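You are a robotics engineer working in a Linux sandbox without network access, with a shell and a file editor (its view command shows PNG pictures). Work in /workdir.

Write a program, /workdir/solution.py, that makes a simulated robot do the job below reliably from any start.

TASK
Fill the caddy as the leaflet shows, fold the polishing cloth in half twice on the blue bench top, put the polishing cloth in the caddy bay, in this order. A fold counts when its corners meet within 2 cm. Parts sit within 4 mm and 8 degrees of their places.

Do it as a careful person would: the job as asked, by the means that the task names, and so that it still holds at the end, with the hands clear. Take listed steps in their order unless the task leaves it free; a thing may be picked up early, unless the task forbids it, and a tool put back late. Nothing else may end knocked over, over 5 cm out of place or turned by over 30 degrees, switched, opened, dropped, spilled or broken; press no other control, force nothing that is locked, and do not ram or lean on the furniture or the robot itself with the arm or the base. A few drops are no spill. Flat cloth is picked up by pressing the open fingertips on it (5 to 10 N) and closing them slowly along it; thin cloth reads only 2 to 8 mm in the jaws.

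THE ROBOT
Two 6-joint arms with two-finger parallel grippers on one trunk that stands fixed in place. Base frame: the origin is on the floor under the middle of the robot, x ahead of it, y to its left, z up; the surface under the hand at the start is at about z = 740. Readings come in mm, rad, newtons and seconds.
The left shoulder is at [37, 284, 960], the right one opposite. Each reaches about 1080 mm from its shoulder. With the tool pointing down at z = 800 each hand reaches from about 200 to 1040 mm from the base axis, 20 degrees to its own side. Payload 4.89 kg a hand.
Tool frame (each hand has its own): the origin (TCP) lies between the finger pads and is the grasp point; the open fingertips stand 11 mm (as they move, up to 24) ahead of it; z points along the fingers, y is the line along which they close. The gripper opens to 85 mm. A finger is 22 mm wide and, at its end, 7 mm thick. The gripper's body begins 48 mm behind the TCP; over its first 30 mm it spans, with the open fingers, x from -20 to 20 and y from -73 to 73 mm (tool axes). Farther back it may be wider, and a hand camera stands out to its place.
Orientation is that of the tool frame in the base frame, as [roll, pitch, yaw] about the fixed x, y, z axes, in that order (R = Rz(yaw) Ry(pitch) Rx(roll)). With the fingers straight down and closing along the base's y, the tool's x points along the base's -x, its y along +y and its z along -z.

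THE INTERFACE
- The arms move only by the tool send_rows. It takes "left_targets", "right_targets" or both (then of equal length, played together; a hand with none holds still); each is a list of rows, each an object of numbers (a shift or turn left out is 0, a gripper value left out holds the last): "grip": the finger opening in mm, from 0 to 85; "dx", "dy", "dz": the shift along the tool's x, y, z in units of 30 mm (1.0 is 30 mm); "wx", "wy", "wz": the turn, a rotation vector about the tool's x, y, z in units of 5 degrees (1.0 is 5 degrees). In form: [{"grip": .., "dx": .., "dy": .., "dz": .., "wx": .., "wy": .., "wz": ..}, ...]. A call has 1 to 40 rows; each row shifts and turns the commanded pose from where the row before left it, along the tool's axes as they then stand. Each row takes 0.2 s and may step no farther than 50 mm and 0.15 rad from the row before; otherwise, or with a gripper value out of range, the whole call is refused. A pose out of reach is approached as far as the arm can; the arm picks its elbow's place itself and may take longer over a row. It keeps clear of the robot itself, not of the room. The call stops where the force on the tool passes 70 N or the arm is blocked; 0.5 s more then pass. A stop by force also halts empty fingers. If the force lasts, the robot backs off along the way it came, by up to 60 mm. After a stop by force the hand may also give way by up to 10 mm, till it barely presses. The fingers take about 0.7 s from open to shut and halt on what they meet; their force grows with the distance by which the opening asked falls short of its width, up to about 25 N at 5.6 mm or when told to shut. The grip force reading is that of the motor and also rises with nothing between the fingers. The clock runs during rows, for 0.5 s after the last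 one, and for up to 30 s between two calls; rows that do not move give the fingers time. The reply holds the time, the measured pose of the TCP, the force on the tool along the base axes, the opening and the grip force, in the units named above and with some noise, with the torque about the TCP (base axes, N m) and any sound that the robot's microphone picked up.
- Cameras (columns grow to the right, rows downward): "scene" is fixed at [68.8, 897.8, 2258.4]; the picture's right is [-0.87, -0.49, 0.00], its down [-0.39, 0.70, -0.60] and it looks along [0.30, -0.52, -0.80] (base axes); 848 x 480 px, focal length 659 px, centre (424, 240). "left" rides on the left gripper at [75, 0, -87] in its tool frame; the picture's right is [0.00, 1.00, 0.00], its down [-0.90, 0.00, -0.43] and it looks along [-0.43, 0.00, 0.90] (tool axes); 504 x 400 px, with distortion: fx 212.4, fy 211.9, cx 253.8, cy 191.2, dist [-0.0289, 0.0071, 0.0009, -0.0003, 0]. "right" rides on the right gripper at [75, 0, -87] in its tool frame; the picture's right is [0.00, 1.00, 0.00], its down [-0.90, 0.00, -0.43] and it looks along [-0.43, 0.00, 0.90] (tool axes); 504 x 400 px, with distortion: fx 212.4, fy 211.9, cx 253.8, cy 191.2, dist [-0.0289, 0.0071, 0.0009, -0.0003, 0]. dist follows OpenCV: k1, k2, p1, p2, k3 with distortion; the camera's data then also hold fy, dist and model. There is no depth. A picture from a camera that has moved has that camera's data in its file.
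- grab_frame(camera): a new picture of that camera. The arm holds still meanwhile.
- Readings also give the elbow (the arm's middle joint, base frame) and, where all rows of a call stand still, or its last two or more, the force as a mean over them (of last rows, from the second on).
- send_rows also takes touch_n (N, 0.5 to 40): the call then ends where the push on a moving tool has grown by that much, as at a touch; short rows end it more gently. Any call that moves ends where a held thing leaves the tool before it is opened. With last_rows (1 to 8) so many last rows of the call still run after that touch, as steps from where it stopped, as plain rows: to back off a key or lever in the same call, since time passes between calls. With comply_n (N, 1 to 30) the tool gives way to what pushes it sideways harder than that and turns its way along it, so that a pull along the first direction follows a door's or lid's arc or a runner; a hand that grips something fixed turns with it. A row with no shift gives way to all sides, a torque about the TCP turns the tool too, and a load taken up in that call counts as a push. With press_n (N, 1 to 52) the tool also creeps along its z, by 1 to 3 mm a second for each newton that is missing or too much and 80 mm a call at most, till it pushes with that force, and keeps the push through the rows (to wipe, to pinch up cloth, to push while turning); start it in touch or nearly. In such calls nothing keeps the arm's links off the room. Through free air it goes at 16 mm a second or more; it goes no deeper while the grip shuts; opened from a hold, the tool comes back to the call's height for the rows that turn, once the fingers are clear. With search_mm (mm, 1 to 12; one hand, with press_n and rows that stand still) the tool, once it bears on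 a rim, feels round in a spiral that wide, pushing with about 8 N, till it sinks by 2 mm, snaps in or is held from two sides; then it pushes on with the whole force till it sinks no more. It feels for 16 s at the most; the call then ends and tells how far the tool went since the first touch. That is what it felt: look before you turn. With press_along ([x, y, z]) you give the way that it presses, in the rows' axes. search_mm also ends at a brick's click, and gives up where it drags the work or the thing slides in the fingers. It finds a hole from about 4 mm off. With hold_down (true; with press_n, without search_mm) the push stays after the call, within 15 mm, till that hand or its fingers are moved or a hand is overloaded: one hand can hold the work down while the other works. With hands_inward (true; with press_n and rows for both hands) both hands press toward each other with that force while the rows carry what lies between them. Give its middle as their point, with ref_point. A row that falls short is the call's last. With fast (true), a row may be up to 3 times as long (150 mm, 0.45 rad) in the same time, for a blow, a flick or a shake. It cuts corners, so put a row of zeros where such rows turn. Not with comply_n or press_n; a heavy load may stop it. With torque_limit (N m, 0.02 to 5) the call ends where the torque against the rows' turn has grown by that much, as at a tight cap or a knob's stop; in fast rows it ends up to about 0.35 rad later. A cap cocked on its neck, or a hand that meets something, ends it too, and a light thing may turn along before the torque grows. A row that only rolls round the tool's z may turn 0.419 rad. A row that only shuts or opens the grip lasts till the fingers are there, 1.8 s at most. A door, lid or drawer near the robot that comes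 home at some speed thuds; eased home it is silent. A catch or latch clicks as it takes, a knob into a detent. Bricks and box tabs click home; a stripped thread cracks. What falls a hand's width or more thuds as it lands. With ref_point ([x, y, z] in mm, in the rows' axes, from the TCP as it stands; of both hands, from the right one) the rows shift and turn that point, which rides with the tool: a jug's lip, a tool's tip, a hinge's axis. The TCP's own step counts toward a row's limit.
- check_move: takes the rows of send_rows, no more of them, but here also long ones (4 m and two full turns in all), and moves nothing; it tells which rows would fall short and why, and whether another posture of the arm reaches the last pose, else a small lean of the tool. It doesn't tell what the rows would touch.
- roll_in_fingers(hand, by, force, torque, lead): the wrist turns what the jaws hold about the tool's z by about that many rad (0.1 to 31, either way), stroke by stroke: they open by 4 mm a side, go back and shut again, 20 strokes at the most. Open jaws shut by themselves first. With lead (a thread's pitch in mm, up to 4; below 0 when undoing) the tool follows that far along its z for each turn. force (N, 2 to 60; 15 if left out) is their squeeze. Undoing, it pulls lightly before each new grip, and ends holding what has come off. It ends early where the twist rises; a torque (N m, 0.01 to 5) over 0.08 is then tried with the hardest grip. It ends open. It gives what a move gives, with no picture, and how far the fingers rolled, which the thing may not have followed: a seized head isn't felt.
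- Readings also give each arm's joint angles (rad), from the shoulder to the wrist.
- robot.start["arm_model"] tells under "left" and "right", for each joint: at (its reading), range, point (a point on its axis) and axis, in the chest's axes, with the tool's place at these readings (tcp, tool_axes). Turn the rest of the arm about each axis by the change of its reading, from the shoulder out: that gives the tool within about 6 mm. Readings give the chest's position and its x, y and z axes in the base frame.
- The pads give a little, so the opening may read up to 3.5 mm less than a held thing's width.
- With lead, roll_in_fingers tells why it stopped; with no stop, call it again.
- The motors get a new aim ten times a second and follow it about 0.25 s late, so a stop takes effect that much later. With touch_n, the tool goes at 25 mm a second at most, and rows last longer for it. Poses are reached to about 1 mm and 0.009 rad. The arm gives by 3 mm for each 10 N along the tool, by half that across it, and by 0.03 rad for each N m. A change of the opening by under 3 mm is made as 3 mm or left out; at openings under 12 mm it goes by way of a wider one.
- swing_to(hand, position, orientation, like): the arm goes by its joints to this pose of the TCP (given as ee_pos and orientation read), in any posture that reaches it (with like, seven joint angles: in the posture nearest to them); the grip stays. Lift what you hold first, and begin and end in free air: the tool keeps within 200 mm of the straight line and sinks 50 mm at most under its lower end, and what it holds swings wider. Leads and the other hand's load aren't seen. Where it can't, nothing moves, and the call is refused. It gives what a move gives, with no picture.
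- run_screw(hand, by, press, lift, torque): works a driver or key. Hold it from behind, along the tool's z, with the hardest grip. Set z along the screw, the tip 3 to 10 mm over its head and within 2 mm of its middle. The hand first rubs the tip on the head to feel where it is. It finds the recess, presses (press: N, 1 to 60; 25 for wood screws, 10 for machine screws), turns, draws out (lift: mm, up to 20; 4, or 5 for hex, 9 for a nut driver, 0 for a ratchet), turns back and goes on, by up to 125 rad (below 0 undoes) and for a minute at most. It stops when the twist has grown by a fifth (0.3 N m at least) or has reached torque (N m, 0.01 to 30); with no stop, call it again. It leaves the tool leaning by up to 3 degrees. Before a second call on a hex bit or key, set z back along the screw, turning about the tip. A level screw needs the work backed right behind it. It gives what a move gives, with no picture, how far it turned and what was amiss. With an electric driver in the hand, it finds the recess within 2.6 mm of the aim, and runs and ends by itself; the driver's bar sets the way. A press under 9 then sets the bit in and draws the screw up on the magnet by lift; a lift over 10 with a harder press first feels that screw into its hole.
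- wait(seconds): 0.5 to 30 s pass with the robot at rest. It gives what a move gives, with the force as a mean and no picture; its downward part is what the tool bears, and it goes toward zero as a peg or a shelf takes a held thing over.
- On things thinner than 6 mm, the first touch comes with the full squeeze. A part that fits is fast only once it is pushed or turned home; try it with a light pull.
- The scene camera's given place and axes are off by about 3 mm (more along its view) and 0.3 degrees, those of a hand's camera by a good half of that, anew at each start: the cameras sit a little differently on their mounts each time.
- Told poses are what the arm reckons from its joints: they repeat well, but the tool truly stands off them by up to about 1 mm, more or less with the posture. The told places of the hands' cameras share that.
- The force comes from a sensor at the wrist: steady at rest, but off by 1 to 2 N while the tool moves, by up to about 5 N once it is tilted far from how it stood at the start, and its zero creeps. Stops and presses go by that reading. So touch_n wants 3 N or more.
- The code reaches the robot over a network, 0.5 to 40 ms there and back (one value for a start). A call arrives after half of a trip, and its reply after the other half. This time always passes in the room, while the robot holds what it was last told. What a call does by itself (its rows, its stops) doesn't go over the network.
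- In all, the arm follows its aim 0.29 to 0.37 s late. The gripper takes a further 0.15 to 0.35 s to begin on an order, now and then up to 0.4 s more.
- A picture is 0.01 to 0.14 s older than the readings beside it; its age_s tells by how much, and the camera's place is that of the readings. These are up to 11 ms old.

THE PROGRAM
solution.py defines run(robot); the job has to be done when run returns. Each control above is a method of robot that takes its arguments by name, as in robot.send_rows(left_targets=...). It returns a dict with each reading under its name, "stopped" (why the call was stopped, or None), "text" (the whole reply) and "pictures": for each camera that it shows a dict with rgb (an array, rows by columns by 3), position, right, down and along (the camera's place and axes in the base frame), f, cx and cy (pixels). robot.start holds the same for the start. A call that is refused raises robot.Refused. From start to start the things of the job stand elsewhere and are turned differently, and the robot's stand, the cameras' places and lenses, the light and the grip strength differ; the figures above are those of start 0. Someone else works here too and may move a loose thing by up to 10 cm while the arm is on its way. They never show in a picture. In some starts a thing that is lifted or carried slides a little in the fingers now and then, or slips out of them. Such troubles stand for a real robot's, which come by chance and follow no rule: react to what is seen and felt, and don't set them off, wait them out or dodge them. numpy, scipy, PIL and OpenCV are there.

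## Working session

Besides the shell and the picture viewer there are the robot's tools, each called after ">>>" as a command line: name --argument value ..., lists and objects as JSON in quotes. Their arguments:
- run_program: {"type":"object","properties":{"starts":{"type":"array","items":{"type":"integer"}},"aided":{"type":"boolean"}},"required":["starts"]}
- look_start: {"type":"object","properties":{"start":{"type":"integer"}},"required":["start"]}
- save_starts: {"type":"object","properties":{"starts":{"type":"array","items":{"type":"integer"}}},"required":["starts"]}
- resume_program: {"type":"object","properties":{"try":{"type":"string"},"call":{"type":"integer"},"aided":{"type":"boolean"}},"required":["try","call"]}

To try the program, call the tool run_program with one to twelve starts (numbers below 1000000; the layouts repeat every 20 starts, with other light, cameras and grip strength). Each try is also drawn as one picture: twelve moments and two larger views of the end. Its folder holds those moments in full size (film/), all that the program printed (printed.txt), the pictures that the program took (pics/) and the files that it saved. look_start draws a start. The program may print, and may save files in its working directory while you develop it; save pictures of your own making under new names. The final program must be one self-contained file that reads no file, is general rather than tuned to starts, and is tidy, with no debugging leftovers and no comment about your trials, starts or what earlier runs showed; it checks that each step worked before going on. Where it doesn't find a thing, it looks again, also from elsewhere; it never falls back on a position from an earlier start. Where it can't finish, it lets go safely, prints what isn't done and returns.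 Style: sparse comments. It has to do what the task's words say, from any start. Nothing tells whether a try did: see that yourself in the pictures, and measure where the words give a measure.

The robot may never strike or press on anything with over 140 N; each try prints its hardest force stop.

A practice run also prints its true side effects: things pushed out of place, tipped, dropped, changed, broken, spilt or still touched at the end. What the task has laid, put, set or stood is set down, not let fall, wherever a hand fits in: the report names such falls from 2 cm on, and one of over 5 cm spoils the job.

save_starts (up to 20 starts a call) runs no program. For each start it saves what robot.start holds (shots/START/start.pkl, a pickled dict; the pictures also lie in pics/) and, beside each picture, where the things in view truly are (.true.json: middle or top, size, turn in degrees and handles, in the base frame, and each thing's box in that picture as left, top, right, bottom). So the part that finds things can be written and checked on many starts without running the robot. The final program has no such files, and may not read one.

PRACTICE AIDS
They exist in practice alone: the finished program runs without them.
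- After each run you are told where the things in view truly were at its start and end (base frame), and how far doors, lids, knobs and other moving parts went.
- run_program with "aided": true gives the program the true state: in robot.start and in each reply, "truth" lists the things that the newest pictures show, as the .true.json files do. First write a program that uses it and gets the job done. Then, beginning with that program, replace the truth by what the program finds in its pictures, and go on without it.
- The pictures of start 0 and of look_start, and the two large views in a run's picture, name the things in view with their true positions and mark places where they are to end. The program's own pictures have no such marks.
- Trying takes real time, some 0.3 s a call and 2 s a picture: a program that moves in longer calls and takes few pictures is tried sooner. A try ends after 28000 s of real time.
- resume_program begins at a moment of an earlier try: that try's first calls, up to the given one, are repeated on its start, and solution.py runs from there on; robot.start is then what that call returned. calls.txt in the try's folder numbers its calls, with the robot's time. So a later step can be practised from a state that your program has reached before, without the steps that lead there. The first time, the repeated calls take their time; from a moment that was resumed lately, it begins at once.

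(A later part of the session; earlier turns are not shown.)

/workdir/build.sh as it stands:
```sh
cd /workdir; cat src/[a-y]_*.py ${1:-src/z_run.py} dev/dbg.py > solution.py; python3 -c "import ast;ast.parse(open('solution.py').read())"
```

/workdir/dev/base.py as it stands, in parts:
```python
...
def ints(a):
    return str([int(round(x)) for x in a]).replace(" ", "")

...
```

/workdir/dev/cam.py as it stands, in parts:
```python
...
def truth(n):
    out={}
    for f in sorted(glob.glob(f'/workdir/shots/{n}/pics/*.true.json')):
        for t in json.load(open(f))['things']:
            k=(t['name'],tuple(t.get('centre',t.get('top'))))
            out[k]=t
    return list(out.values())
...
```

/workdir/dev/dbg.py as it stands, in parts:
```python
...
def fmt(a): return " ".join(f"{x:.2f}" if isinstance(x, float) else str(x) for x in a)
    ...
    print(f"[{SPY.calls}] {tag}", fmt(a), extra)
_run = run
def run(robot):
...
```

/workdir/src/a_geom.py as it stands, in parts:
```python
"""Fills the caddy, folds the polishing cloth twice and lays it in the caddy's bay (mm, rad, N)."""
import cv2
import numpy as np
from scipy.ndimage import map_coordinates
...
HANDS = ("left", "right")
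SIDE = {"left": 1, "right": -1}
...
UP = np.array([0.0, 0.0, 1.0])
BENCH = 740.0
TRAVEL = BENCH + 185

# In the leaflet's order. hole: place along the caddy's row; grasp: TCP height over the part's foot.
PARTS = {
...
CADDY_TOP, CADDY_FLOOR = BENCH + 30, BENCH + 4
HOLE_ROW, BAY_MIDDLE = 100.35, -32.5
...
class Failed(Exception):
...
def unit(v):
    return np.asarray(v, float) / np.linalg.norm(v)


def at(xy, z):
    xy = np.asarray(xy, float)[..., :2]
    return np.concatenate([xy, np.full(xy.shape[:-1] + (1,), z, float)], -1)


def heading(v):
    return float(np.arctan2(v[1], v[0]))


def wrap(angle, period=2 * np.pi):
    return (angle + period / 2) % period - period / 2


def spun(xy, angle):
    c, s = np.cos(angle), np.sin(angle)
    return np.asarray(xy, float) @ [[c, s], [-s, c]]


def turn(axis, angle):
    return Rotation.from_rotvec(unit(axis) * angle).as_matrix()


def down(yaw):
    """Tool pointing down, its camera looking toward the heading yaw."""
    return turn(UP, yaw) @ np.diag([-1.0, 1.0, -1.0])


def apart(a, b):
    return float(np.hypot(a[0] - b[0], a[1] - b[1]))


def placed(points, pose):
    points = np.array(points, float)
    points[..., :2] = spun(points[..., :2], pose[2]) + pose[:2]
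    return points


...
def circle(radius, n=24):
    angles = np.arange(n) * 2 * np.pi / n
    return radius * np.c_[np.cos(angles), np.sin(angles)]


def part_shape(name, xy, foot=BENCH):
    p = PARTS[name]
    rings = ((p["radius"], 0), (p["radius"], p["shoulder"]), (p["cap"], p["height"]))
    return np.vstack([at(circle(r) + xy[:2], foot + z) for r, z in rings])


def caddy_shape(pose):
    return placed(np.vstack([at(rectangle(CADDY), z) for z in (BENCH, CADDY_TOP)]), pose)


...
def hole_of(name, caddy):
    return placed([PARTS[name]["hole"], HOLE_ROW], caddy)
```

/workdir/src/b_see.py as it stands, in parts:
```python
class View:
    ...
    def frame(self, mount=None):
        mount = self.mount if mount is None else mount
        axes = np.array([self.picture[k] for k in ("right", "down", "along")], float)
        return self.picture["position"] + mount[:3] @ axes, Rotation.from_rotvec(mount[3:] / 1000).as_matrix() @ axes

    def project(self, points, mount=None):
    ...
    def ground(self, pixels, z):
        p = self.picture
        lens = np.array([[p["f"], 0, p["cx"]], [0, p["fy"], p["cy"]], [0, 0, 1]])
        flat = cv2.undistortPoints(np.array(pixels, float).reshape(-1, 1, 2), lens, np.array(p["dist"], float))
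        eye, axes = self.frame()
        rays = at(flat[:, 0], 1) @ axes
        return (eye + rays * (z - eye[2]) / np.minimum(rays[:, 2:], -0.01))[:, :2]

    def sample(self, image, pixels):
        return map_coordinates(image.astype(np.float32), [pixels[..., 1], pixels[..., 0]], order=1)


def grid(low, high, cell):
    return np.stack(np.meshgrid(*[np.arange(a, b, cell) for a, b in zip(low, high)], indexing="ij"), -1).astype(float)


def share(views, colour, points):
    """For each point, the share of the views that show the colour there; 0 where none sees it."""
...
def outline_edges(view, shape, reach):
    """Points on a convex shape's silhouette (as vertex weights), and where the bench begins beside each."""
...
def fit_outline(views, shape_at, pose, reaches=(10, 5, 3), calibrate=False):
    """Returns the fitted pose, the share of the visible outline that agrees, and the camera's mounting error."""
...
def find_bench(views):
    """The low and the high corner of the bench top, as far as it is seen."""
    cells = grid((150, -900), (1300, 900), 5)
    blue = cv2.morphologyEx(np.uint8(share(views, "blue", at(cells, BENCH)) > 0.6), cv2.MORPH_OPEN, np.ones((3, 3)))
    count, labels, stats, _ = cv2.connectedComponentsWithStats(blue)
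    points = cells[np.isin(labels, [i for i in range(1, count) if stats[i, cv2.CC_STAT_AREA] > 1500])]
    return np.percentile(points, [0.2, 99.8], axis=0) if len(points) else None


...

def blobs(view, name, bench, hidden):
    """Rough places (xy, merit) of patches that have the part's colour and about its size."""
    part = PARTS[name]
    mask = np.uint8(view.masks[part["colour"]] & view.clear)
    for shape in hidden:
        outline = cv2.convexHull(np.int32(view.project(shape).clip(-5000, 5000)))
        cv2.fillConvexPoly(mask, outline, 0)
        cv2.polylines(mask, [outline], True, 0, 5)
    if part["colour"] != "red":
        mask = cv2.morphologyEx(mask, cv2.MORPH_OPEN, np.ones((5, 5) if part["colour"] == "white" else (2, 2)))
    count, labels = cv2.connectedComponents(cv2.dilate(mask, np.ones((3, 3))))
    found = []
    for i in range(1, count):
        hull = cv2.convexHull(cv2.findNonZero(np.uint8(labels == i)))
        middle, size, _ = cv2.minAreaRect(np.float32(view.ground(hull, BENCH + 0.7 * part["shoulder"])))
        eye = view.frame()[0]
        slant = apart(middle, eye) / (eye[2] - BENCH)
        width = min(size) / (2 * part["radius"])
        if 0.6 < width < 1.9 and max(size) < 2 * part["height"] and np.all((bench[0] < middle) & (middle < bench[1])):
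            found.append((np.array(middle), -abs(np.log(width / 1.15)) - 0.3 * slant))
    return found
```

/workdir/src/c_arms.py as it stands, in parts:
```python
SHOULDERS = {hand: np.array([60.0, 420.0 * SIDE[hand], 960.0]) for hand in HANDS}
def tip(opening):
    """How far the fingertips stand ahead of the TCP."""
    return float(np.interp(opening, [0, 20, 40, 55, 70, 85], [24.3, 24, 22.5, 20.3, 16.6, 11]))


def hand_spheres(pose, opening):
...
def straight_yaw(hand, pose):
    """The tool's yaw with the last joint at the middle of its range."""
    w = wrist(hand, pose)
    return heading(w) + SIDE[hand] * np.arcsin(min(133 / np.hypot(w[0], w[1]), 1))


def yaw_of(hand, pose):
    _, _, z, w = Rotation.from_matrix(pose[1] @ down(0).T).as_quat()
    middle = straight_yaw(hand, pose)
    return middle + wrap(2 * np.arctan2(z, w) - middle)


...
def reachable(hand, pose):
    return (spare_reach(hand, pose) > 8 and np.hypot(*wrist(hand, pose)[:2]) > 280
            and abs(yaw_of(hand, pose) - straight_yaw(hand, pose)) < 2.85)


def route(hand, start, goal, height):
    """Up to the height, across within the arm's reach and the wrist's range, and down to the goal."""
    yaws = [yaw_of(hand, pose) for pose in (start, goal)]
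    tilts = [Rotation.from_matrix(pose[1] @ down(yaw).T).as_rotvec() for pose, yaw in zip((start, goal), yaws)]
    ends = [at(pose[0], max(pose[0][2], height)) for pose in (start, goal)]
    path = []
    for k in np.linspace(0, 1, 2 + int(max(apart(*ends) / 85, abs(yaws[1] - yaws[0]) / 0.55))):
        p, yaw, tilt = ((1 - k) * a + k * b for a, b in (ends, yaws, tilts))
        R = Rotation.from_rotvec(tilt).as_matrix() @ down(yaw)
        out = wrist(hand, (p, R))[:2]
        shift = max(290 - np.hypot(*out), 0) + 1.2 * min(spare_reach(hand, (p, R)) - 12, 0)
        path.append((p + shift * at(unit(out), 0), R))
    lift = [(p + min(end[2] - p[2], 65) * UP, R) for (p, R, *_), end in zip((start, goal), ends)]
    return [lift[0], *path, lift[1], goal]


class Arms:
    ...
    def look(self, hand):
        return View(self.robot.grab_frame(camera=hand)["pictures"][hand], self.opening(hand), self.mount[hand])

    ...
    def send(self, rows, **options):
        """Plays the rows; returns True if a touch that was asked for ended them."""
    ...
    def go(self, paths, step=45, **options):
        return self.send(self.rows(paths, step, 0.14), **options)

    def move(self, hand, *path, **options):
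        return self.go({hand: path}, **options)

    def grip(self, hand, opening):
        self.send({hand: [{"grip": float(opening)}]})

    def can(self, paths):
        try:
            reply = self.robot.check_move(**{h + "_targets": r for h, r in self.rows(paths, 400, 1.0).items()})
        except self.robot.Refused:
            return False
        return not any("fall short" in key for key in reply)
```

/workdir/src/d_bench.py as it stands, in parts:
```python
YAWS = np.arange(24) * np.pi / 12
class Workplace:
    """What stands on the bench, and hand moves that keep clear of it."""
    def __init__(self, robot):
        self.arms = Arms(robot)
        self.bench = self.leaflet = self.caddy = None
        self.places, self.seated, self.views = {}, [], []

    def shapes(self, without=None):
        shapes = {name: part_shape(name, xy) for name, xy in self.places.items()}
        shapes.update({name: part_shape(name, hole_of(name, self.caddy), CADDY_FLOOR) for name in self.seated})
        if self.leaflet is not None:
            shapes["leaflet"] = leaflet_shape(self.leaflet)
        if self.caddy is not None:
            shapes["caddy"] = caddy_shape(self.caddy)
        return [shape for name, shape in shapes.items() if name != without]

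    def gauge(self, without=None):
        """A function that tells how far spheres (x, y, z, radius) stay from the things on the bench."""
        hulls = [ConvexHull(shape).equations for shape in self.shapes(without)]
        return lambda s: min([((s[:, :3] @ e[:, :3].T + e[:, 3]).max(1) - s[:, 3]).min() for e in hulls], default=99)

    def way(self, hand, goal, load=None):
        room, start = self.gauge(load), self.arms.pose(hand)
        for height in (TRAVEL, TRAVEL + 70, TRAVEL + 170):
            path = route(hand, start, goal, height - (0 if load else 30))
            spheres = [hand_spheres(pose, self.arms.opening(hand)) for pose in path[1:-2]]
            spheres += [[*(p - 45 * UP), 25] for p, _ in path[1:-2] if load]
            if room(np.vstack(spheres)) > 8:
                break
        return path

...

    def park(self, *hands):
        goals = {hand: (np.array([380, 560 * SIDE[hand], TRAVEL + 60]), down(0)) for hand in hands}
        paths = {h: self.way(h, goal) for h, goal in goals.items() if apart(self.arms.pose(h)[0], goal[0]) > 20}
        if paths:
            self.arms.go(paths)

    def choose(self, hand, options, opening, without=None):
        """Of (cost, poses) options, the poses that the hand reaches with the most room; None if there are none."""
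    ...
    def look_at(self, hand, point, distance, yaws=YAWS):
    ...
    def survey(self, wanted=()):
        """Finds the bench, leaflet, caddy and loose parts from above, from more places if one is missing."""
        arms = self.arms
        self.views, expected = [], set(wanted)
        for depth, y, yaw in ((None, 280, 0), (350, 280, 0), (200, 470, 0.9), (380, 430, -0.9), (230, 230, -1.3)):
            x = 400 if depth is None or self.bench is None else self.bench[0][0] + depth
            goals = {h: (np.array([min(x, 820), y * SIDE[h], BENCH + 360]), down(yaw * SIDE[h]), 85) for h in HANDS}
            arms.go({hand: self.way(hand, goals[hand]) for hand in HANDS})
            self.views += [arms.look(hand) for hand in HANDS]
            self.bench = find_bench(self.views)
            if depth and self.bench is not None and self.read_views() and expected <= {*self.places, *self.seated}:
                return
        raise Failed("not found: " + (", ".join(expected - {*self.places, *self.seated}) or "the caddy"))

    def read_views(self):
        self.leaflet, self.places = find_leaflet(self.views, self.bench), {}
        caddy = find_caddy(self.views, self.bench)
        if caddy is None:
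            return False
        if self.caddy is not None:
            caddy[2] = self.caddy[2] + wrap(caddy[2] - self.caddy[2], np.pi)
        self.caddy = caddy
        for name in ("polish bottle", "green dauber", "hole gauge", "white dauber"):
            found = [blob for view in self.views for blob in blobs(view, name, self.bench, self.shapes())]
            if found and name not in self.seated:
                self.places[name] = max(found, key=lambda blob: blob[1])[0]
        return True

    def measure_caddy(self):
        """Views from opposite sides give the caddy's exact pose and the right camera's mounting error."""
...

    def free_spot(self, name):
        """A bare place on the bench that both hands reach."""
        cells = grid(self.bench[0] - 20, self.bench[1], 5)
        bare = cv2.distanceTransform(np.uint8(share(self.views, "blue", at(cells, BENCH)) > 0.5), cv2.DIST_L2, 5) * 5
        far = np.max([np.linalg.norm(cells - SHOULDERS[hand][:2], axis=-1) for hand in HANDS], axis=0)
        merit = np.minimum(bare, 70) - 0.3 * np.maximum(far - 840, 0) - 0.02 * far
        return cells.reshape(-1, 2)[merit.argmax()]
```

```bash
cd /workdir && python3 - <<'E'
s=open('src/b_see.py').read()
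i=s.index('def blobs(')
s=s[:i]+'''def silhouettes(view, shapes, margin=1):
    mask = np.zeros(view.clear.shape, np.uint8)
    for shape in shapes:
        outline = cv2.convexHull(np.int32(view.project(shape).clip(-5000, 5000).round()))
        cv2.fillConvexPoly(mask, outline, 1)
        cv2.polylines(mask, [outline], True, 1, margin)
    return mask > 0


def opened(mask, size):
    return cv2.morphologyEx(np.uint8(mask), cv2.MORPH_OPEN, np.ones((size, size)))


def blobs(view, name, bench, hidden):
    """Rough places (xy, merit) of patches that have the part's colour and about its size."""
    part = PARTS[name]
    mask = view.masks[part["colour"]] & view.clear & ~silhouettes(view, hidden, 5)
    mask = opened(mask, {"white": 5, "red": 1}.get(part["colour"], 2))
    count, labels = cv2.connectedComponents(cv2.dilate(mask, np.ones((3, 3))))
    found, eye = [], view.frame()[0]
    for i in range(1, count):
        hull = cv2.convexHull(cv2.findNonZero(np.uint8(labels == i)))
        middle, size, _ = cv2.minAreaRect(np.float32(view.ground(hull, BENCH + 0.7 * part["shoulder"])))
        slant, width = apart(middle, eye) / (eye[2] - BENCH), min(size) / (2 * part["radius"])
        if 0.5 < width < 1.9 and max(size) < 2 * part["height"] and np.all((bench[0] < middle) & (middle < bench[1])):
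            found.append((np.array(middle), -abs(np.log(width / 1.15)) - 0.3 * slant))
    return found


def measure_part(view, name, rough, others):
    """From close above: (xy, None) if the part stands, (xy, heading of its top) if it lies, else None."""
    part, masks = PARTS[name], view.masks
    thing = ~(masks["blue"] | masks["yellow"] | silhouettes(view, others, 3))
    if part["colour"] != "white":
        thing |= masks[part["colour"]]
    thing = cv2.morphologyEx(np.uint8(thing & view.clear), cv2.MORPH_CLOSE, np.ones((3, 3)))
    _, labels = cv2.connectedComponents(opened(thing, 9))
    under = labels[silhouettes(view, [part_shape(name, rough)]) & (labels > 0)]
    if not len(under):
        return None
    thing = labels == np.bincount(under).argmax()
    hull = cv2.convexHull(cv2.findNonZero(np.uint8(thing)))

    def overlap(shape):
        model = silhouettes(view, [shape]) & view.clear
        return (model & thing).sum() / (model | thing).sum()

    foot = np.array(cv2.minAreaRect(np.float32(view.ground(hull, BENCH + 0.7 * part["shoulder"])))[0])
    fitted, agreed, _ = fit_outline([view], lambda xy: part_shape(name, xy), foot, (6, 3))
    foot = fitted if agreed > 0.4 else foot
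    level = BENCH + part["radius"]
    middle, size, angle = cv2.minAreaRect(np.float32(view.ground(hull, level)))
    top = np.radians(angle + 90 * (size[0] < size[1]))
    if overlap(part_shape(name, foot)) > max(overlap(part_shape(name, middle, top=top)), 0.55):
        return foot, None
    ends = [view.project(at(placed(circle(4) * [1, 2] + (part["height"] / 2 - 9) * X, [*middle, t]), level + 8))
            for t in (top, top + np.pi)]
    tints = [np.mean(view.sample(view.blueness / view.light, end)) for end in ends]
    if (tints[0] > tints[1]) != part["warm_foot"]:
        top += np.pi
    return (np.array(middle), top) if overlap(part_shape(name, middle, top=top)) > 0.55 else None


def agreement(view, shape):
    weights, normals, found, seen = outline_edges(view, shape, 4)
    return (np.abs(((view.project(weights @ shape) - found) * normals).sum(1)) < 3).sum() / max(seen, 1)


def shows_seated(view, name, caddy):
    part, hole = PARTS[name], hole_of(name, caddy)
    if part["colour"] == "white":
        top, deck = (np.median(view.sample(view.light, view.project(at(hole + circle(r), z))))
                     for r, z in ((7, CADDY_FLOOR + part["height"]), (29, CADDY_TOP)))
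        return top > deck
    ring = at(hole + circle(part["radius"] - 2), CADDY_FLOOR + part["shoulder"])
    return share([view], part["colour"], ring).mean() > 0.2


def front_edge(view, x, y):
    """The x of the bench's front edge near the given place."""
    cells = grid((x - 25, y - 120), (x + 25, y - 20), 0.5)
    profiles = cv2.blur(view.sample(view.blueness, view.project(at(cells, BENCH))), (9, 3))
    return float(np.median(cells[np.gradient(profiles, axis=0).argmax(0), 0, 0]))


def cloth_outline(views, middle, span, z=BENCH + 2, cell=1):
    cells = grid(middle[:2] - span, middle[:2] + span, cell)
    mask = opened(share(views, "yellow", at(cells, z)) > 0.5, 3)
    contours, _ = cv2.findContours(mask, cv2.RETR_EXTERNAL, cv2.CHAIN_APPROX_NONE)
    if not contours or max(map(cv2.contourArea, contours)) * cell ** 2 < 1000:
        raise Failed("the cloth isn't in view")
    column, row = max(contours, key=cv2.contourArea)[:, 0].T
    return cells[row, column]


def area(outline):
    return cv2.contourArea(np.float32(outline))


def corner_of(outline, outward):
    """Where the two hems meet that end at the outline's farthest point in the given direction."""
    outline = np.roll(outline, -np.argmax(outline @ outward), axis=0)
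    a, b = (cv2.fitLine(np.float32(hem), cv2.DIST_L2, 0, 0.01, 0.01)[:, 0] for hem in (outline[8:45], outline[-45:-8]))
    corner = a[2:] + a[:2] * np.linalg.lstsq(np.c_[a[:2], -b[:2]], b[2:] - a[2:], rcond=None)[0][0]
    return np.array(corner if apart(corner, outline[0]) < 9 else outline[0], float)


def corners_of(outline):
    """Near left, near right, far right and far left corner."""
    yaw = wrap(np.radians(cv2.minAreaRect(np.float32(outline))[2]), np.pi / 2)
    return np.array([corner_of(outline, spun(d, yaw)) for d in ([-1, 1], [-1, -1], [1, -1], [1, 1])])


def shows_cloth(views, corners):
    """Whether the views fit a cloth with these corners."""
    rim = np.vstack([np.linspace(a, b, 30) for a, b in zip(corners, np.roll(corners, 1, axis=0))])
    out = rim - corners.mean(0)
    out *= 14 / np.linalg.norm(out, axis=1, keepdims=True)
    wrong = share(views, "blue", at(rim - out, BENCH + 2)) + share(views, "yellow", at(rim + out, BENCH + 2))
    return wrong.mean() < 0.08


'''
s=s.replace('''    blue = cv2.morphologyEx(np.uint8(share(views, "blue", at(cells, BENCH)) > 0.6), cv2.MORPH_OPEN, np.ones((3, 3)))
''','''    blue = opened(share(views, "blue", at(cells, BENCH)) > 0.6, 3)
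''')
open('src/b_see.py','w').write(s)

s=open('src/a_geom.py').read()
i=s.index('# In the leaflet'); j=s.index('CADDY = ')
s=s[:i]+'''# In the leaflet's order. hole: place along the caddy's row; grasp: TCP height over the part's foot;
# warm_foot: whether the foot is less blue than the top.
FIELDS = ("colour", "radius", "shoulder", "cap", "height", "hole", "grasp", "warm_foot")
PARTS = {name: dict(zip(FIELDS, values)) for name, values in {
    "polish bottle": ("orange", 20, 74, 11.5, 98, -77.9, 65, True),
    "green dauber": ("green", 15, 57, 11.5, 64, -20.0, 55, False),
    "white dauber": ("white", 15, 57, 11.5, 64, 33.8, 55, True),
    "hole gauge": ("red", 10, 50, 6, 63, 82.9, 54, True),
}.items()}
'''+s[j:]
i=s.index('def part_shape'); j=s.index('def caddy_shape')
s=s[:i]+'''def part_shape(name, xy, foot=BENCH, top=None):
    """Points of the part's hull, standing, or lying with its top toward the given heading."""
    p = PARTS[name]
    rings = ((p["radius"], 0), (p["radius"], p["shoulder"]), (p["cap"], p["height"]))
    points = np.vstack([at(circle(r), z) for r, z in rings])
    if top is not None:
        points = points[:, ::-1] + [-p["height"] / 2, 0, p["radius"]]
    return placed(points + foot * UP, [*xy, top or 0])


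'''+s[j:]
open('src/a_geom.py','w').write(s)

s=open('src/d_bench.py').read()
s=s.replace('''        self.places, self.seated, self.views = {}, [], []
''','''        self.places, self.seated, self.views = {}, [], []
        self.holder = None
''')
i=s.index('    def way('); j=s.index('    def park(')
s=s[:i]+'''    def way(self, hand, goal):
        room, start, loaded = self.gauge(), self.arms.pose(hand), hand == self.holder
        for height in (TRAVEL, TRAVEL + 70, TRAVEL + 170):
            path = route(hand, start, goal, height - (0 if loaded else 30))
            spheres = [hand_spheres(pose, self.arms.opening(hand)) for pose in path[1:-2]]
            spheres += [[*(p - 45 * UP), 25] for p, _ in path[1:-2] if loaded]
            if room(np.vstack(spheres)) > 8:
                break
        return path

    def travel(self, hand, goal):
        self.arms.move(hand, *self.way(hand, goal), step=35 if hand == self.holder else 45)

'''+s[j:]
s=s.replace('''            goals = {h: (np.array([min(x, 820), y * SIDE[h], BENCH + 360]), down(yaw * SIDE[h]), 85) for h in HANDS}
            arms.go({hand: self.way(hand, goals[hand]) for hand in HANDS})
''','''            goals = {h: (np.array([min(x, 820), y * SIDE[h], BENCH + 360]), down(yaw * SIDE[h]), 85) for h in HANDS}
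            arms.go({hand: self.way(hand, goals[hand][:2 if hand == self.holder else 3]) for hand in HANDS})
''')
s=s.replace('''            found = [blob for view in self.views for blob in blobs(view, name, self.bench, self.shapes())]
''','''            found = [blob for view in self.views for blob in blobs(view, name, self.bench, self.lookalikes(name))]
''')
s=s.replace('def shapes(self, without=None):','def shapes(self, *without):').replace('if name != without]','''if name not in without]

    def lookalikes(self, name):
        return self.shapes(name) if PARTS[name]["colour"] == "white" else self.shapes(name, "caddy")''')
i=s.index('    def free_spot')
s=s[:i]+'''    def free_spots(self, hands):
        """Bare places on the bench within these hands' reach and away from its edge, the best first."""
        cells = grid(self.bench[0] - 20, self.bench[1], 10)
        bare = np.uint8(share(self.views, "blue", at(cells, BENCH)) > 0.5)
        far = np.max([np.linalg.norm(cells - SHOULDERS[hand][:2], axis=-1) for hand in hands], axis=0)
        merit = np.minimum(10 * cv2.distanceTransform(bare, cv2.DIST_L2, 5), 70) - 0.6 * np.maximum(far - 850, 0)
        merit += 0.2 * np.minimum(cells[..., 0] - self.bench[0][0], 150) - 0.02 * np.abs(far - 600)
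        spots = []
        for _ in range(6):
            spots.append(cells.reshape(-1, 2)[merit.argmax()])
            merit[np.linalg.norm(cells - spots[-1], axis=-1) < 50] = -np.inf
        return spots


'''
open('src/d_bench.py','w').write(s)
s=open('src/c_arms.py').read()
s=s.replace("return [lift[0], *path, lift[1], goal]","return [lift[0], *path[:-1], (*path[-1], *goal[2:]), lift[1], goal]")
open('src/c_arms.py','w').write(s)
s=open('src/d_bench.py').read()
s=s.replace("for p, _ in path[1:-2] if loaded]","for p, *_ in path[1:-2] if loaded]")
open('src/d_bench.py','w').write(s)
E
cat > src/e_parts.py <<'E'
class Filling:
    """Stands one part in its hole, after setting it upright within the right hand's reach if need be."""

    def __init__(self, work, name):
        self.work, self.arms, self.name, self.part = work, work.arms, name, PARTS[name]
        self.width = 2 * self.part["radius"]
        self.upright = self.foot = None

    def run(self, again):
        work, name = self.work, self.name
        if again or name not in work.places:
            work.survey([] if work.holder else [name])
        if work.holder:
            self.set_down()
        for _ in range(4):
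            xy = work.places[name]
            hand, other = HANDS if apart(xy, SHOULDERS["right"]) > 885 and xy[1] > 0 else HANDS[::-1]
            work.park(other)
            if self.pick(hand) and hand == "right":
                return self.insert()
            self.set_down()
        raise Failed(f"the {name} doesn't stay upright")

    def locate(self, hand):
        work, name = self.work, self.name
        for _ in range(4):
            aim = work.places[name]
            work.travel(hand, (*work.look_at(hand, at(aim, BENCH + 60), 190), 85))
            view = self.arms.look(hand)
            near = sorted((xy for xy, _ in blobs(view, name, work.bench, work.lookalikes(name))),
                          key=lambda xy: apart(xy, aim))
            found = measure_part(view, name, near[0], work.shapes(name)) if near else None
            if found is None or apart(found[0], aim) > 150:
                break
            work.places[name] = found[0]
            if apart(found[0], aim) < 15:
                return found
        raise Failed(f"the {name} isn't where it was seen")

    def grasps(self, xy, top):
        """(cost, poses) options; a lying part is taken at a slant, so that a quarter turn stands it up."""
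        if top is None:
            p, over = at(xy, BENCH + self.part["grasp"]), (self.part["height"] - self.part["grasp"] + 40) * UP
            return [(60 * abs(lean), [(p + over, R), (p, R)]) for lean in (0, 0.25, -0.25, 0.5, -0.5)
                    for R in (down(yaw) @ turn([0, 1, 0], lean) for yaw in YAWS)]
        options = []
        for lean in np.linspace(0.25, 1.15, 7):
            for side in (1, -1):
                R = down(top + np.pi * (side < 0)) @ turn([0, 1, 0], side * lean)
                p = at(xy - 4 * spun(X, top), BENCH + 3) - R @ [-11 * side, 0, tip(self.width)]
                options.append((20 * abs(lean - 0.8), [(p + 70 * UP, R), (p, R)]))
        return options

    def pick(self, hand):
        """Returns whether the part stood upright."""
        work, arms, name = self.work, self.arms, self.name
        xy, top = self.locate(hand)
        for opening in (self.width + 28, self.width + 10):
            poses = work.choose(hand, self.grasps(xy, top), opening, name)
            if poses:
                break
        else:
            raise Failed(f"no room to grasp the {name}")
        work.travel(hand, (*poses[0], opening))
        core = 0.6 * part_shape(name, xy, top=top) + 0.4 * at(xy, BENCH + 20)
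        view = arms.look(hand)
        DBG("pre", self, hand, xy, top, float(np.mean(share([view], "blue", core) + share([view], "yellow", core))))
        if np.mean(share([view], "blue", core) + share([view], "yellow", core)) > 0.3:
            raise Failed(f"the {name} has moved")
        if arms.move(hand, poses[1], step=5, touch_n=6):
            raise Failed(f"the fingers met something beside the {name}")
        arms.grip(hand, 0)
        if abs(arms.opening(hand) - self.width + 1) > 4:
            raise Failed(f"the {name} isn't in the jaws")
        p, R = arms.pose(hand)
        foot, self.upright = at(xy, BENCH), R
        if top is not None:
            foot = at(xy - self.part["height"] / 2 * spun(X, top), BENCH + self.part["radius"])
            self.upright = turn(at(spun(Y, top), 0), -np.pi / 2) @ R
        self.foot, work.holder = R.T @ (foot - p) * [1, 0, 1], hand
        del work.places[name]
        return top is None

    def standing(self, foot, spin):
        """The hand's pose with the held part upright and its foot at the given point."""
        R = turn(UP, spin) @ self.upright
        return foot - R @ self.foot, R

    def foot_height(self):
        p, R = self.arms.pose(self.work.holder)
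        return (p + R @ self.foot)[2]

    def let_go(self):
        hand, self.work.holder = self.work.holder, None
        self.arms.release({hand: self.width + 16})
        p, R = self.arms.pose(hand)
        self.arms.move(hand, (p + 65 * UP, R), step=15)

    def set_down(self):
        work, arms, hand = self.work, self.arms, self.work.holder
        for xy in work.free_spots({hand, "right"}):
            options = [(0, [self.standing(at(xy, BENCH + z), spin) for z in (65, 30, 0)]) for spin in YAWS]
            poses = work.choose(hand, options, self.width + 16)
            if poses:
                work.travel(hand, poses[1])
                arms.move(hand, (poses[2][0] - 10 * UP, poses[2][1]), step=3, touch_n=4)
                DBG("set", self, hand, xy, self.foot_height())
                if self.foot_height() < BENCH + 24:
                    work.places[self.name] = xy
                    return self.let_go()
        raise Failed(f"no room to set the {self.name} down")

    def over_hole(self):
        """Brings the part over its hole, following the caddy if it has moved; returns the hand's spin."""
        work, arms = self.work, self.arms
        for _ in range(3):
            hole, square = hole_of(self.name, work.caddy), work.caddy[2] - heading(self.upright[:, 0])
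            options = [(6 * abs(np.sin(k)), [self.standing(at(hole, CADDY_FLOOR + z), square + k) for z in (70, 8)])
                       for k in YAWS]
            poses = work.choose("right", options, self.width + 16)
            if poses is None:
                raise Failed(f"the hole for the {self.name} is out of reach")
            spin = heading(poses[0][1][:, 0]) - heading(self.upright[:, 0])
            yaws = yaw_of("right", poses[0]) + np.array([0, -0.5, 0.5])
            work.travel("right", work.look_at("right", at(placed([0, HOLE_ROW], work.caddy), CADDY_TOP), 245, yaws))
            caddy, agreed, _ = fit_outline([arms.look("right")], caddy_shape, work.caddy)
            if agreed < 0.55:
                work.survey()
                continue
            work.caddy = caddy
            work.travel("right", self.standing(at(hole_of(self.name, caddy), CADDY_TOP + 25), spin))
            agreed = agreement(arms.look("right"), caddy_shape(caddy))
            if agreed > 0.4:
                return spin
            DBG("hover disagrees", None, None, agreed)
        raise Failed("the caddy isn't where it was seen")

    def insert(self):
        work, arms = self.work, self.arms
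        spin = self.over_hole()
        hole = hole_of(self.name, work.caddy)
        path = [self.standing(at(hole, z), spin) for z in (CADDY_TOP + 18, CADDY_FLOOR - 6)]
        arms.move("right", *path, step=2.5, touch_n=3.5)
        first = self.foot_height()
        if first > CADDY_FLOOR + 18:
            along = list(map(float, -arms.pose("right")[1][2]))
            arms.send({"right": [{}] * 10}, press_n=8, search_mm=5, press_along=along)
        DBG("in", self, "right", first - CADDY_FLOOR, self.foot_height() - CADDY_FLOOR)
        if self.foot_height() > max(CADDY_FLOOR + 21, first - 20):
            raise Failed(f"the {self.name} didn't go into its hole")
        self.let_go()
        if not shows_seated(arms.look("right"), self.name, work.caddy):
            work.travel("right", work.look_at("right", at(hole, CADDY_TOP), 260))
            if not shows_seated(arms.look("right"), self.name, work.caddy):
                raise Failed(f"the {self.name} isn't seen in its hole")
        work.seated.append(self.name)


E
cat > src/f_cloth.py <<'E'
PINCH, INSET = 44, 20
SCOOP_LEAN, SCOOP_HEADING, OVERHANG = 0.65, 0.87, 26


def by_tips(point, R):
    return point - tip(0) * R[:, 2], R


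def scoop_rotation(over=0.0, heading_=SCOOP_HEADING, side=1):
    """The right hand's rotation on a corner that it has turned over (about y) by the given angle."""
    lean = np.pi / 2 - (np.pi / 2 - SCOOP_LEAN) * (1 - 2 * over / np.pi)
    return turn([0, 1, 0], over) @ turn(at(spun(-Y, heading_), 0), lean) @ down(heading_ + side * np.pi / 2)


class Scoop:
    """Takes a corner that overhangs the bench's edge flat between the jaws, one finger coming up under it."""

    def __init__(self, corner, edge, side=1):
        inward, R = spun(X, SCOOP_HEADING), scoop_rotation(side=side)
        across = at(np.cos(SCOOP_LEAN) * inward, np.sin(SCOOP_LEAN))
        reach = (edge - 12 - corner[0]) / inward[0]
        depth = min(reach / np.sin(SCOOP_LEAN), reach + 16)

        def lower_tip(s, z, opening=85):
            return at(corner + s * inward, BENCH + z) - tip(opening) * R[:, 2] + across * opening / 2, R, opening

        self.approach = [(lower_tip(-14, 138)[0] + [20, -70, 0], R, 85), lower_tip(-14, 35)]
        self.under = [lower_tip(-14, -12), lower_tip(min(8, reach), -41), lower_tip(reach, -41)]
        self.rise = [lower_tip(reach, -10), lower_tip(reach + 2, 9)]
        self.shut = [lower_tip(reach + k * (depth - reach), 9, w) for w, k in ((60, 0.4), (35, 0.7), (18, 0.9), (0, 1))]
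        self.hold, self.depth = corner + depth * inward, depth

    def outline(self):
        return [*self.approach, *self.under[1:], self.rise[-1], self.shut[-1]]

    def run(self, work):
        arms = work.arms
        arms.move("right", *work.way("right", self.approach[0]), self.approach[1], step=30)
        arms.move("right", *self.under, step=10)
        arms.move("right", *self.rise, step=10)
        for pose in self.shut:
            arms.move("right", pose, pose, step=20)
        return arms.opening("right") > 1.2


class Folding:
    """Folds the cloth into a strip with one corner over the bench's edge, then turns that end over like a page."""

    def __init__(self, work):
        self.work, self.arms = work, work.arms
        self.length = self.width = self.corner = self.yaw = self.loose = None

    def clear(self, paths, cloth=()):
        spheres = [hand_spheres(pose, (*pose, 16)[2]) for path in paths for pose in path]
        return self.work.gauge()(np.vstack([*spheres, *cloth])) > 4

    def measure(self):
        """The open cloth's corners; views from opposite sides cancel the left camera's mounting error."""
        work, found = self.work, []
        middle = np.array(cv2.minAreaRect(np.float32(cloth_outline(work.views, work.bench.mean(0), 650, cell=4)))[0])
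        work.park("right")
        for yaw in (1, -1):
            yaws = straight_yaw("left", (at(middle, BENCH), down(0))) + yaw * np.array([np.pi / 2])
            work.travel("left", (*work.look_at("left", at(middle - 55 * spun(X, yaws[0]), BENCH), 470, yaws), 85))
            outline = cloth_outline([self.arms.look("left")], middle, 330)
            found.append(corners_of(outline))
            if abs(area(outline) / area(found[-1]) - 1) > 0.08:
                raise Failed("the cloth doesn't lie flat")
        if np.abs(found[0] - found[1]).max() > 16:
            raise Failed("the cloth has moved")
        DBG("cloth", self, None, found)
        return np.mean(found, axis=0)

    def strip_paths(self, spots, yaw):
        """From the pinches on the fold line: lift, turn a quarter and lay the two leaves down sideways."""
        a, b = spun(X, self.yaw), spun(Y, self.yaw)
        middle, swing = np.mean(list(spots.values()), axis=0), self.yaw - yaw
        goal = self.corner + self.length / 2 * a + (self.width / 2 - 200) * b
        carry, lay = {}, {}
        for hand, spot in spots.items():
            carry[hand] = [(at(middle + k * (goal - middle) + spun(spot - middle, k * swing), BENCH + 185),
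                            down(yaw + k * swing)) for k in np.linspace(0, 1, 10)]
            lay[hand] = [by_tips(at(carry[hand][-1][0][:2] + s * b, BENCH + z),
                                 turn(at(-a, 0), lean * (hand == "right")) @ down(self.yaw))
                         for s, z, lean in ((0, 142, 0), (60, 122, 0.07), (130, 67, 0.17), (175, 7, 0.25),
                                            (183, 13, 0.25), (215, 15, 0), (190, 117, 0))]
        return carry, {hand: path[:4] for hand, path in lay.items()}, lay["right"][4:]

    def page_paths(self, holds, far, yaw):
        """Both hands take the strip's near end over to its far end; the left holds the fold, the right the corner."""
        a, b = spun(X, yaw), spun(Y, yaw)
        paths = {}
        for hand, hold in holds.items():
            way = (2 * (far - hold) @ a - self.length + 10) * a - (8 if hand == "right" else 4) * b
            paths[hand] = []
            for t, z in zip(np.arange(1, 9) / 8, (0.3, 0.55, 0.75, 0.95, 0.785, 0.62, 0.36, 0)):
                over = np.pi * np.interp(t, [0, 0.25, 0.75, 1], [0, 0.4, 0.6, 1])
                R = scoop_rotation(over, SCOOP_HEADING - yaw)
                if hand == "left":
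                    R = turn([-1, 0, 0], np.interp(t, [0, 0.3, 0.7, 1], [0, 1, 1, 0.6])) @ down(0.96 * over)
                point = at(hold + t * way, BENCH + 9 + 3 * t + z * np.linalg.norm(way) / 2)
                paths[hand].append(by_tips(point, turn(UP, yaw) @ R))
        return paths

    def plan(self, spots, yaw):
        """Sets where the strip is laid, so that both folds stay in reach and clear of the caddy."""
        edge = self.work.bench[0][0] + 2
        options = [(y, a) for y in range(5, 200, 25) for a in (-0.15, -0.05, 0.05, -0.25, -0.35)]
        for y, self.yaw in sorted(options, key=lambda o: abs(o[0] - 35) + 300 * abs(o[1] + 0.15)):
            self.corner = np.array([edge - OVERHANG, y])
            carry, lay, leave = self.strip_paths(spots, yaw)
            scoop = Scoop(self.corner, edge)
            holds = {"left": lay["left"][-1][0][:2], "right": scoop.hold}
            page = self.page_paths(holds, self.corner + self.length * spun(X, self.yaw), self.yaw)
            between = {"right": [leave[-1], (scoop.approach[0][0], down(1.2)), *scoop.outline()]}
            between["left"] = [lay["left"][-1]] * len(between["right"])
            paths = {h: carry[h][::3] + lay[h][::3] + between[h] + page[h] for h in HANDS}
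            hanging = [[*(left[0] + k * (right[0] - left[0]))[:2], BENCH + 25, 15]
                       for left, right in zip(carry["left"][3:], carry["right"][3:]) for k in np.linspace(0, 1.05, 12)]
            if self.clear(paths.values(), hanging) and self.arms.can(paths):
                return
            DBG("no", None, None, y, self.yaw, self.clear(paths.values(), hanging) and SPY.why)
        raise Failed("no room to fold the cloth")

    def pinch(self, spots, R):
        """Both hands pinch up the cloth; if either misses, they smooth it out again."""
        arms = self.arms

        def pressing(press, openings):
            arms.send({hand: [{"grip": float(w)} for w in openings] for hand in HANDS}, press_n=press)

        arms.go({hand: [(at(spot, BENCH + tip(PINCH) + 9), R)] for hand, spot in spots.items()})
        for hand, spot in spots.items():
            arms.move(hand, (at(spot, BENCH + 5), R), step=3, touch_n=3)
        pressing(6, [PINCH] * 4)
        for _ in range(3):
            with suppress(Slipped):
                pressing(6, [*np.arange(min(*map(arms.opening, HANDS), PINCH) - 3.4, 1, -3.4), 0, 0, 0])
                break
        with suppress(Slipped):
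            pressing(1.5, [0] * 5)
            arms.go({hand: [(at(spot, BENCH + 45), R)] for hand, spot in spots.items()}, step=12)
            DBG("pinch", None, None, [arms.opening(h) for h in HANDS])
            if all(1.2 < arms.opening(hand) < 9 for hand in HANDS):
                return
        with suppress(Slipped):
            arms.go({hand: [(at(spot, BENCH + 27), R)] for hand, spot in spots.items()}, step=12)
        for _ in range(3):
            with suppress(Slipped):
                pressing(5, np.linspace(max(*map(arms.opening, HANDS), 8), PINCH + 6, 10))
                break
        raise Failed("the pinch didn't take the cloth")

    def first_fold(self, again):
        work, arms = self.work, self.arms
        if again:
            work.survey()
        corners = near_left, near_right, far_right, far_left = self.measure()
        ahead, left = (far_left + far_right - near_left - near_right) / 2, (near_left + far_left - near_right - far_right) / 2
        self.width, self.length = np.linalg.norm(ahead) + 4, np.linalg.norm(left) + 4
        spots = {hand: corners.mean(0) + SIDE[hand] * (left / 2 - INSET * unit(left)) for hand in HANDS}
        yaw = heading(ahead) - np.pi / 2
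        work.park("left")
        self.plan(spots, yaw)
        arms.go({hand: work.way(hand, (at(spot, BENCH + 70), down(yaw), PINCH)) for hand, spot in spots.items()})
        if not shows_cloth([arms.look(hand) for hand in HANDS], corners):
            raise Failed("the cloth has moved")
        self.pinch(spots, down(yaw))
        carry, lay, leave = self.strip_paths(spots, yaw)
        arms.go(carry, step=18)
        arms.go(lay, step=15)
        arms.release({"right": 16})
        arms.move("right", *leave, step=12)
        DBG("fold1", self, None, self.corner, self.yaw)

    def second_fold(self, again):
        work, arms = self.work, self.arms
        middle = self.corner + self.length / 2 * spun(X, self.yaw)
        work.travel("right", (at(middle - 95 * Y, BENCH + 185), down(-np.pi / 2), 85))
        view = arms.look("right")
        edge = front_edge(view, work.bench[0][0], self.corner[1])
        outline = cloth_outline([view], middle, 230, BENCH + 3)
        near, far = (corner_of(outline, spun(d, self.yaw)) for d in ([-1, -1], [1, -1]))
        yaw = heading(far - near)
        DBG("strip", self, None, edge, near, far - self.length * spun(X, yaw), far)
        if abs(apart(near, far) - self.length) > 30:
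            raise Failed("the first fold isn't straight")
        scoop = Scoop(far - self.length * spun(X, yaw), edge)
        if not scoop.run(work):
            raise Failed("the corner isn't in the jaws")
        arms.look("right")
        DBG("scooped", self, "right", int(scoop.depth))
        paths = self.page_paths({"left": arms.pose("left")[0][:2], "right": scoop.hold}, far, yaw)
        arms.go({hand: path[:5] for hand, path in paths.items()}, step=15)
        arms.look("left"), arms.look("right")
        arms.go({hand: path[5:] for hand, path in paths.items()}, step=12)
        arms.look("left"), arms.look("right")
        DBG("laid", self, "right", far)
        arms.release({hand: 16 for hand in HANDS})
        arms.go({hand: [(p - R[:, 2] * k, R) for k in ([60, 60, 9], [66, 66, 110])]
                 for hand, (*_, (p, R)) in paths.items()}, step=12)
        self.loose, self.yaw, self.edge = far, yaw, edge
        DBG("fold2", self)


class Stowing:
    """Slides the folded cloth to the bench's edge, takes its four loose corners and lays it in the bay."""

    def __init__(self, folding):
        self.folding, self.work, self.arms = folding, folding.work, folding.arms

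    def measure(self, loose, inward):
        """The loose corner and the middle of the folded cloth, which is expected from loose on inward."""
        work, middle = self.work, loose + 113 * inward
        work.park("left")
        work.travel("right", (*work.look_at("right", at(middle - 45 * X, BENCH), 290, [0, -0.4, 0.4]), 85))
        outline = cloth_outline([self.arms.look("right")], middle, 220, BENCH + 5)
        box = cv2.minAreaRect(np.float32(outline))
        DBG("stack", self.folding, None, np.array(box[1]), corner_of(outline, -inward))
        if max(box[1]) > self.folding.length / 2 + 35:
            raise Failed("the cloth isn't folded in four")
        return corner_of(outline, -inward), np.array(box[0])

    def slide(self, loose, middle, goal, inward):
        work, arms = self.work, self.arms
        swing, yaw = wrap(heading(inward) - heading(middle - loose)), heading(inward) - np.pi / 2
        start, end = loose + 120 * unit(middle - loose), goal + 120 * inward
        work.park("right")
        work.travel("left", (at(start, BENCH + 40), down(yaw - swing), 75))
        arms.move("left", (at(start, BENCH + 5), down(yaw - swing)), step=3, touch_n=3)
        arms.move("left", (at(end, arms.pose("left")[0][2]), down(yaw)), step=8, press_n=3)
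        arms.move("left", (at(end, BENCH + 100), down(yaw)))

    def carry_paths(self, scoop, corner, lean):
        """Up until the cloth hangs, over the standing parts, and down along the bay's diagonal, corners first."""
        caddy, inward = self.work.caddy, spun(X, SCOOP_HEADING)
        bay, drag = placed([0, BAY_MIDDLE], caddy), spun(X, caddy[2] + corner)
        p, R = scoop.shut[-1][:2]
        hanging = turn(at(spun(Y, SCOOP_HEADING), 0), SCOOP_LEAN) @ R
        lift = [(p + at(15 * inward, 30), R)]
        lift += [(at(scoop.hold + s * inward, BENCH + z), hanging) for s, z in ((90, 160), (170, 245))]
        R = turn(UP, heading(-drag) - SCOOP_HEADING) @ hanging
        lay = [by_tips(at(bay + (s + 35 - scoop.depth) * drag, BENCH + z), turn(np.cross(UP, at(drag, 0)), k * lean) @ R)
               for s, z, k in ((-175, 215, 0), (-140, 195, 0), (-72, 153, 0.2), (-13, 102, 0.5), (36, 51, 0.8), (70, 16, 1))]
        return lift, route("right", lift[-1], lay[0], BENCH + 340), lay[1:]

    def plan(self):
        folding = self.folding
        for corner, lean in ((np.pi / 4, 0.5), (np.pi / 4, 0.25), (np.pi / 4, 0), (3 * np.pi / 4, 0.2), (np.pi / 4, -0.3)):
            for y in folding.corner[1] + np.array([40, 90, 10]):
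                for side in (1, -1):
                    goal = np.array([folding.edge - OVERHANG - 2, y])
                    scoop = Scoop(goal, folding.edge, side)
                    lift, across, lay = self.carry_paths(scoop, corner, lean)
                    path = [(scoop.approach[0][0], down(0.5)), *scoop.outline(), *lift, *across[1:-2:2], across[-1], *lay]
                    if (all(reachable("right", pose) for pose in lay) and folding.clear([path])
                            and self.arms.can({"right": path})):
                        DBG("stow plan", None, None, corner, lean, y, side)
                        return goal, side, corner, lean
                    DBG("no", None, None, all(reachable("right", pose) for pose in lay), folding.clear([path]) and SPY.why)
        raise Failed("the bay is out of reach")

    def run(self, again):
        work, arms, folding = self.work, self.arms, self.folding
        loose, middle = self.measure(folding.loose, spun(unit([-1, 1]), folding.yaw))
        goal, side, corner, lean = self.plan()
        inward = spun(X, SCOOP_HEADING)
        for _ in range(3):
            self.slide(loose, middle, goal, inward)
            loose, middle = self.measure(goal, inward)
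            if abs(loose[0] - goal[0]) < 7:
                break
        scoop = Scoop(loose, folding.edge, side)
        if not scoop.run(work):
            raise Failed("the corners aren't in the jaws")
        DBG("scooped4", folding, "right", int(scoop.depth))
        lift, across, lay = self.carry_paths(scoop, corner, lean)
        arms.move("right", *lift, step=15)
        arms.move("right", *across, step=25)
        arms.look("right")
        arms.move("right", *lay, step=12)
        arms.release({"right": 20})
        p, R = lay[-1]
        arms.move("right", (p - 50 * R[:, 2], R), (p - 50 * R[:, 2] + 70 * UP, R), step=15)
        bay = placed([0, BAY_MIDDLE], work.caddy)
        work.travel("right", (*work.look_at("right", at(bay, BENCH), 340), 85))
        outline = cloth_outline([arms.look("right")], bay, 220, BENCH + 10)
        local = spun(outline - bay, -work.caddy[2])
        DBG("bay", folding, None, local.min(0), local.max(0))


E
python3 - <<'E'
s=open('/workdir/src/c_arms.py').read()
s=s.replace('''    def can(self''','''    def release(self, openings):
        for _ in range(2):
            with suppress(Slipped):
                self.send({hand: [{"grip": float(opening)}] for hand, opening in openings.items()})
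                return

    def can(self''')
open('/workdir/src/c_arms.py','w').write(s)
s=open('/workdir/src/a_geom.py').read()
s=s.replace('import cv2\n','from contextlib import suppress\n\nimport cv2\n',1)
open('/workdir/src/a_geom.py','w').write(s)
s=open('/workdir/dev/dbg.py').read()
i=s.index('def DBG'); j=s.index('_run = run')
s=s[:i]+'''def ints(a): return str(np.round(a).astype(int).tolist()).replace(" ", "")
QUIET = set()
def own(): return np.array(SPY.truth["polishing cloth"][0]["own_corners"])
def DBG(tag, obj=None, hand=None, *a):
    extra = ""
    if tag in QUIET: return
    if isinstance(obj, Filling):
        p, R = obj.arms.pose(hand); T = SPY.truth.get("felt dauber" if "dauber" in obj.name else obj.name)
        if T and tag != "pre":
            t = min(T, key=lambda t: apart(t["centre"], p)); extra = f"{ints(R.T @ (t['centre'] - p))} t{t['tilt']}"
    if isinstance(obj, Folding) and SPY.truth:
        o = own()
        if tag == "cloth":
            m = np.mean(a[0], 0); SPY.idx = [int(np.argmin([apart(c, q) for q in o])) for c in m[[0, 3, 1, 2]]]
            a = [ints(m[[0, 3, 1, 2]] - o[SPY.idx, :2]), int(np.abs(a[0][0] - a[0][1]).max())]
        else:
            o = o[getattr(SPY, "idx", slice(None))]; r = spun(o[:, :2] - o[2:, :2].mean(0), -obj.yaw)
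            if tag == "fold1": extra = f"near {ints(r[1] - r[0])} far {ints(r[3] - r[2])} hem {ints(o[:2].mean(0) - at(obj.corner, 740))}"
            elif tag == "strip": a = [a[0], ints(a[1] - o[:2, :2].mean(0)), ints(a[2] - o[:2, :2].mean(0)), ints(a[3] - o[2:, :2].mean(0))]
            elif tag in ("scooped", "laid", "scooped4"):
                p, R = obj.arms.pose("right"); extra = f"o{obj.arms.opening('right')} jaw {ints((o[:4 if '4' in tag else 2] - p) @ R - [0, 0, 24])}"
                if tag == "laid": a = ["far moved", ints(spun(o[2:, :2].mean(0) - a[0], -obj.yaw))]
            else:
                if tag == "stack": a = [ints(a[0]), ints(a[1] - o[:, :2].mean(0))]
                extra = f"a{ints(r[:, 0])} b{ints(r[:, 1])} z{ints(o[:, 2] - 740)} S {max(np.linalg.norm(p - q) for p in o for q in o):.0f} top {SPY.truth['polishing cloth'][0]['top_z']}"
    elif tag == "cloth": a = []
    print(f"[{SPY.calls}] {tag}", fmt(a), extra, end="; " if isinstance(obj, Filling) else "\\n")
'''+s[j:]
open('/workdir/dev/dbg.py','w').write(s)
E
cat > src/z_run.py <<'E'
def back_off(work):
    """Opens the hands, unless one holds a part, and lifts them off the work."""
    arms = work.arms
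    for hand in HANDS:
        with suppress(Failed):
            if hand != work.holder:
                arms.release({hand: min(arms.opening(hand) + 16, 85)})
            p, R = arms.pose(hand)
            if p[2] < BENCH + 130:
                arms.move(hand, (p - 25 * R[:, 2], R), (at(p - 25 * R[:, 2], BENCH + 140), R), step=15)


def attempt(work, step, tries):
    for n in range(tries):
        try:
            step(n > 0)
            return True
        except Failed as why:
            print("trouble:", why)
            if isinstance(why, Slipped):
                work.holder = None
            back_off(work)
    return False


def run(robot):
    work = Workplace(robot)
    folding = Folding(work)
    steps = [("find the caddy", lambda again: (work.survey(), work.measure_caddy()), 3)]
    steps += [(f"stand the {name} in its hole", Filling(work, name).run, 5) for name in PARTS]
    steps += [("fold the cloth once", folding.first_fold, 3), ("fold it again", folding.second_fold, 1),
              ("put it in the bay", Stowing(folding).run, 1)]
    while steps and attempt(work, *steps[0][1:]):
        steps.pop(0)
    with suppress(Failed):
        work.park(*HANDS)
    if steps:
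        print("not done:", "; ".join(step[0] for step in steps))
E
sh build.sh
```

```text
(no output)
```

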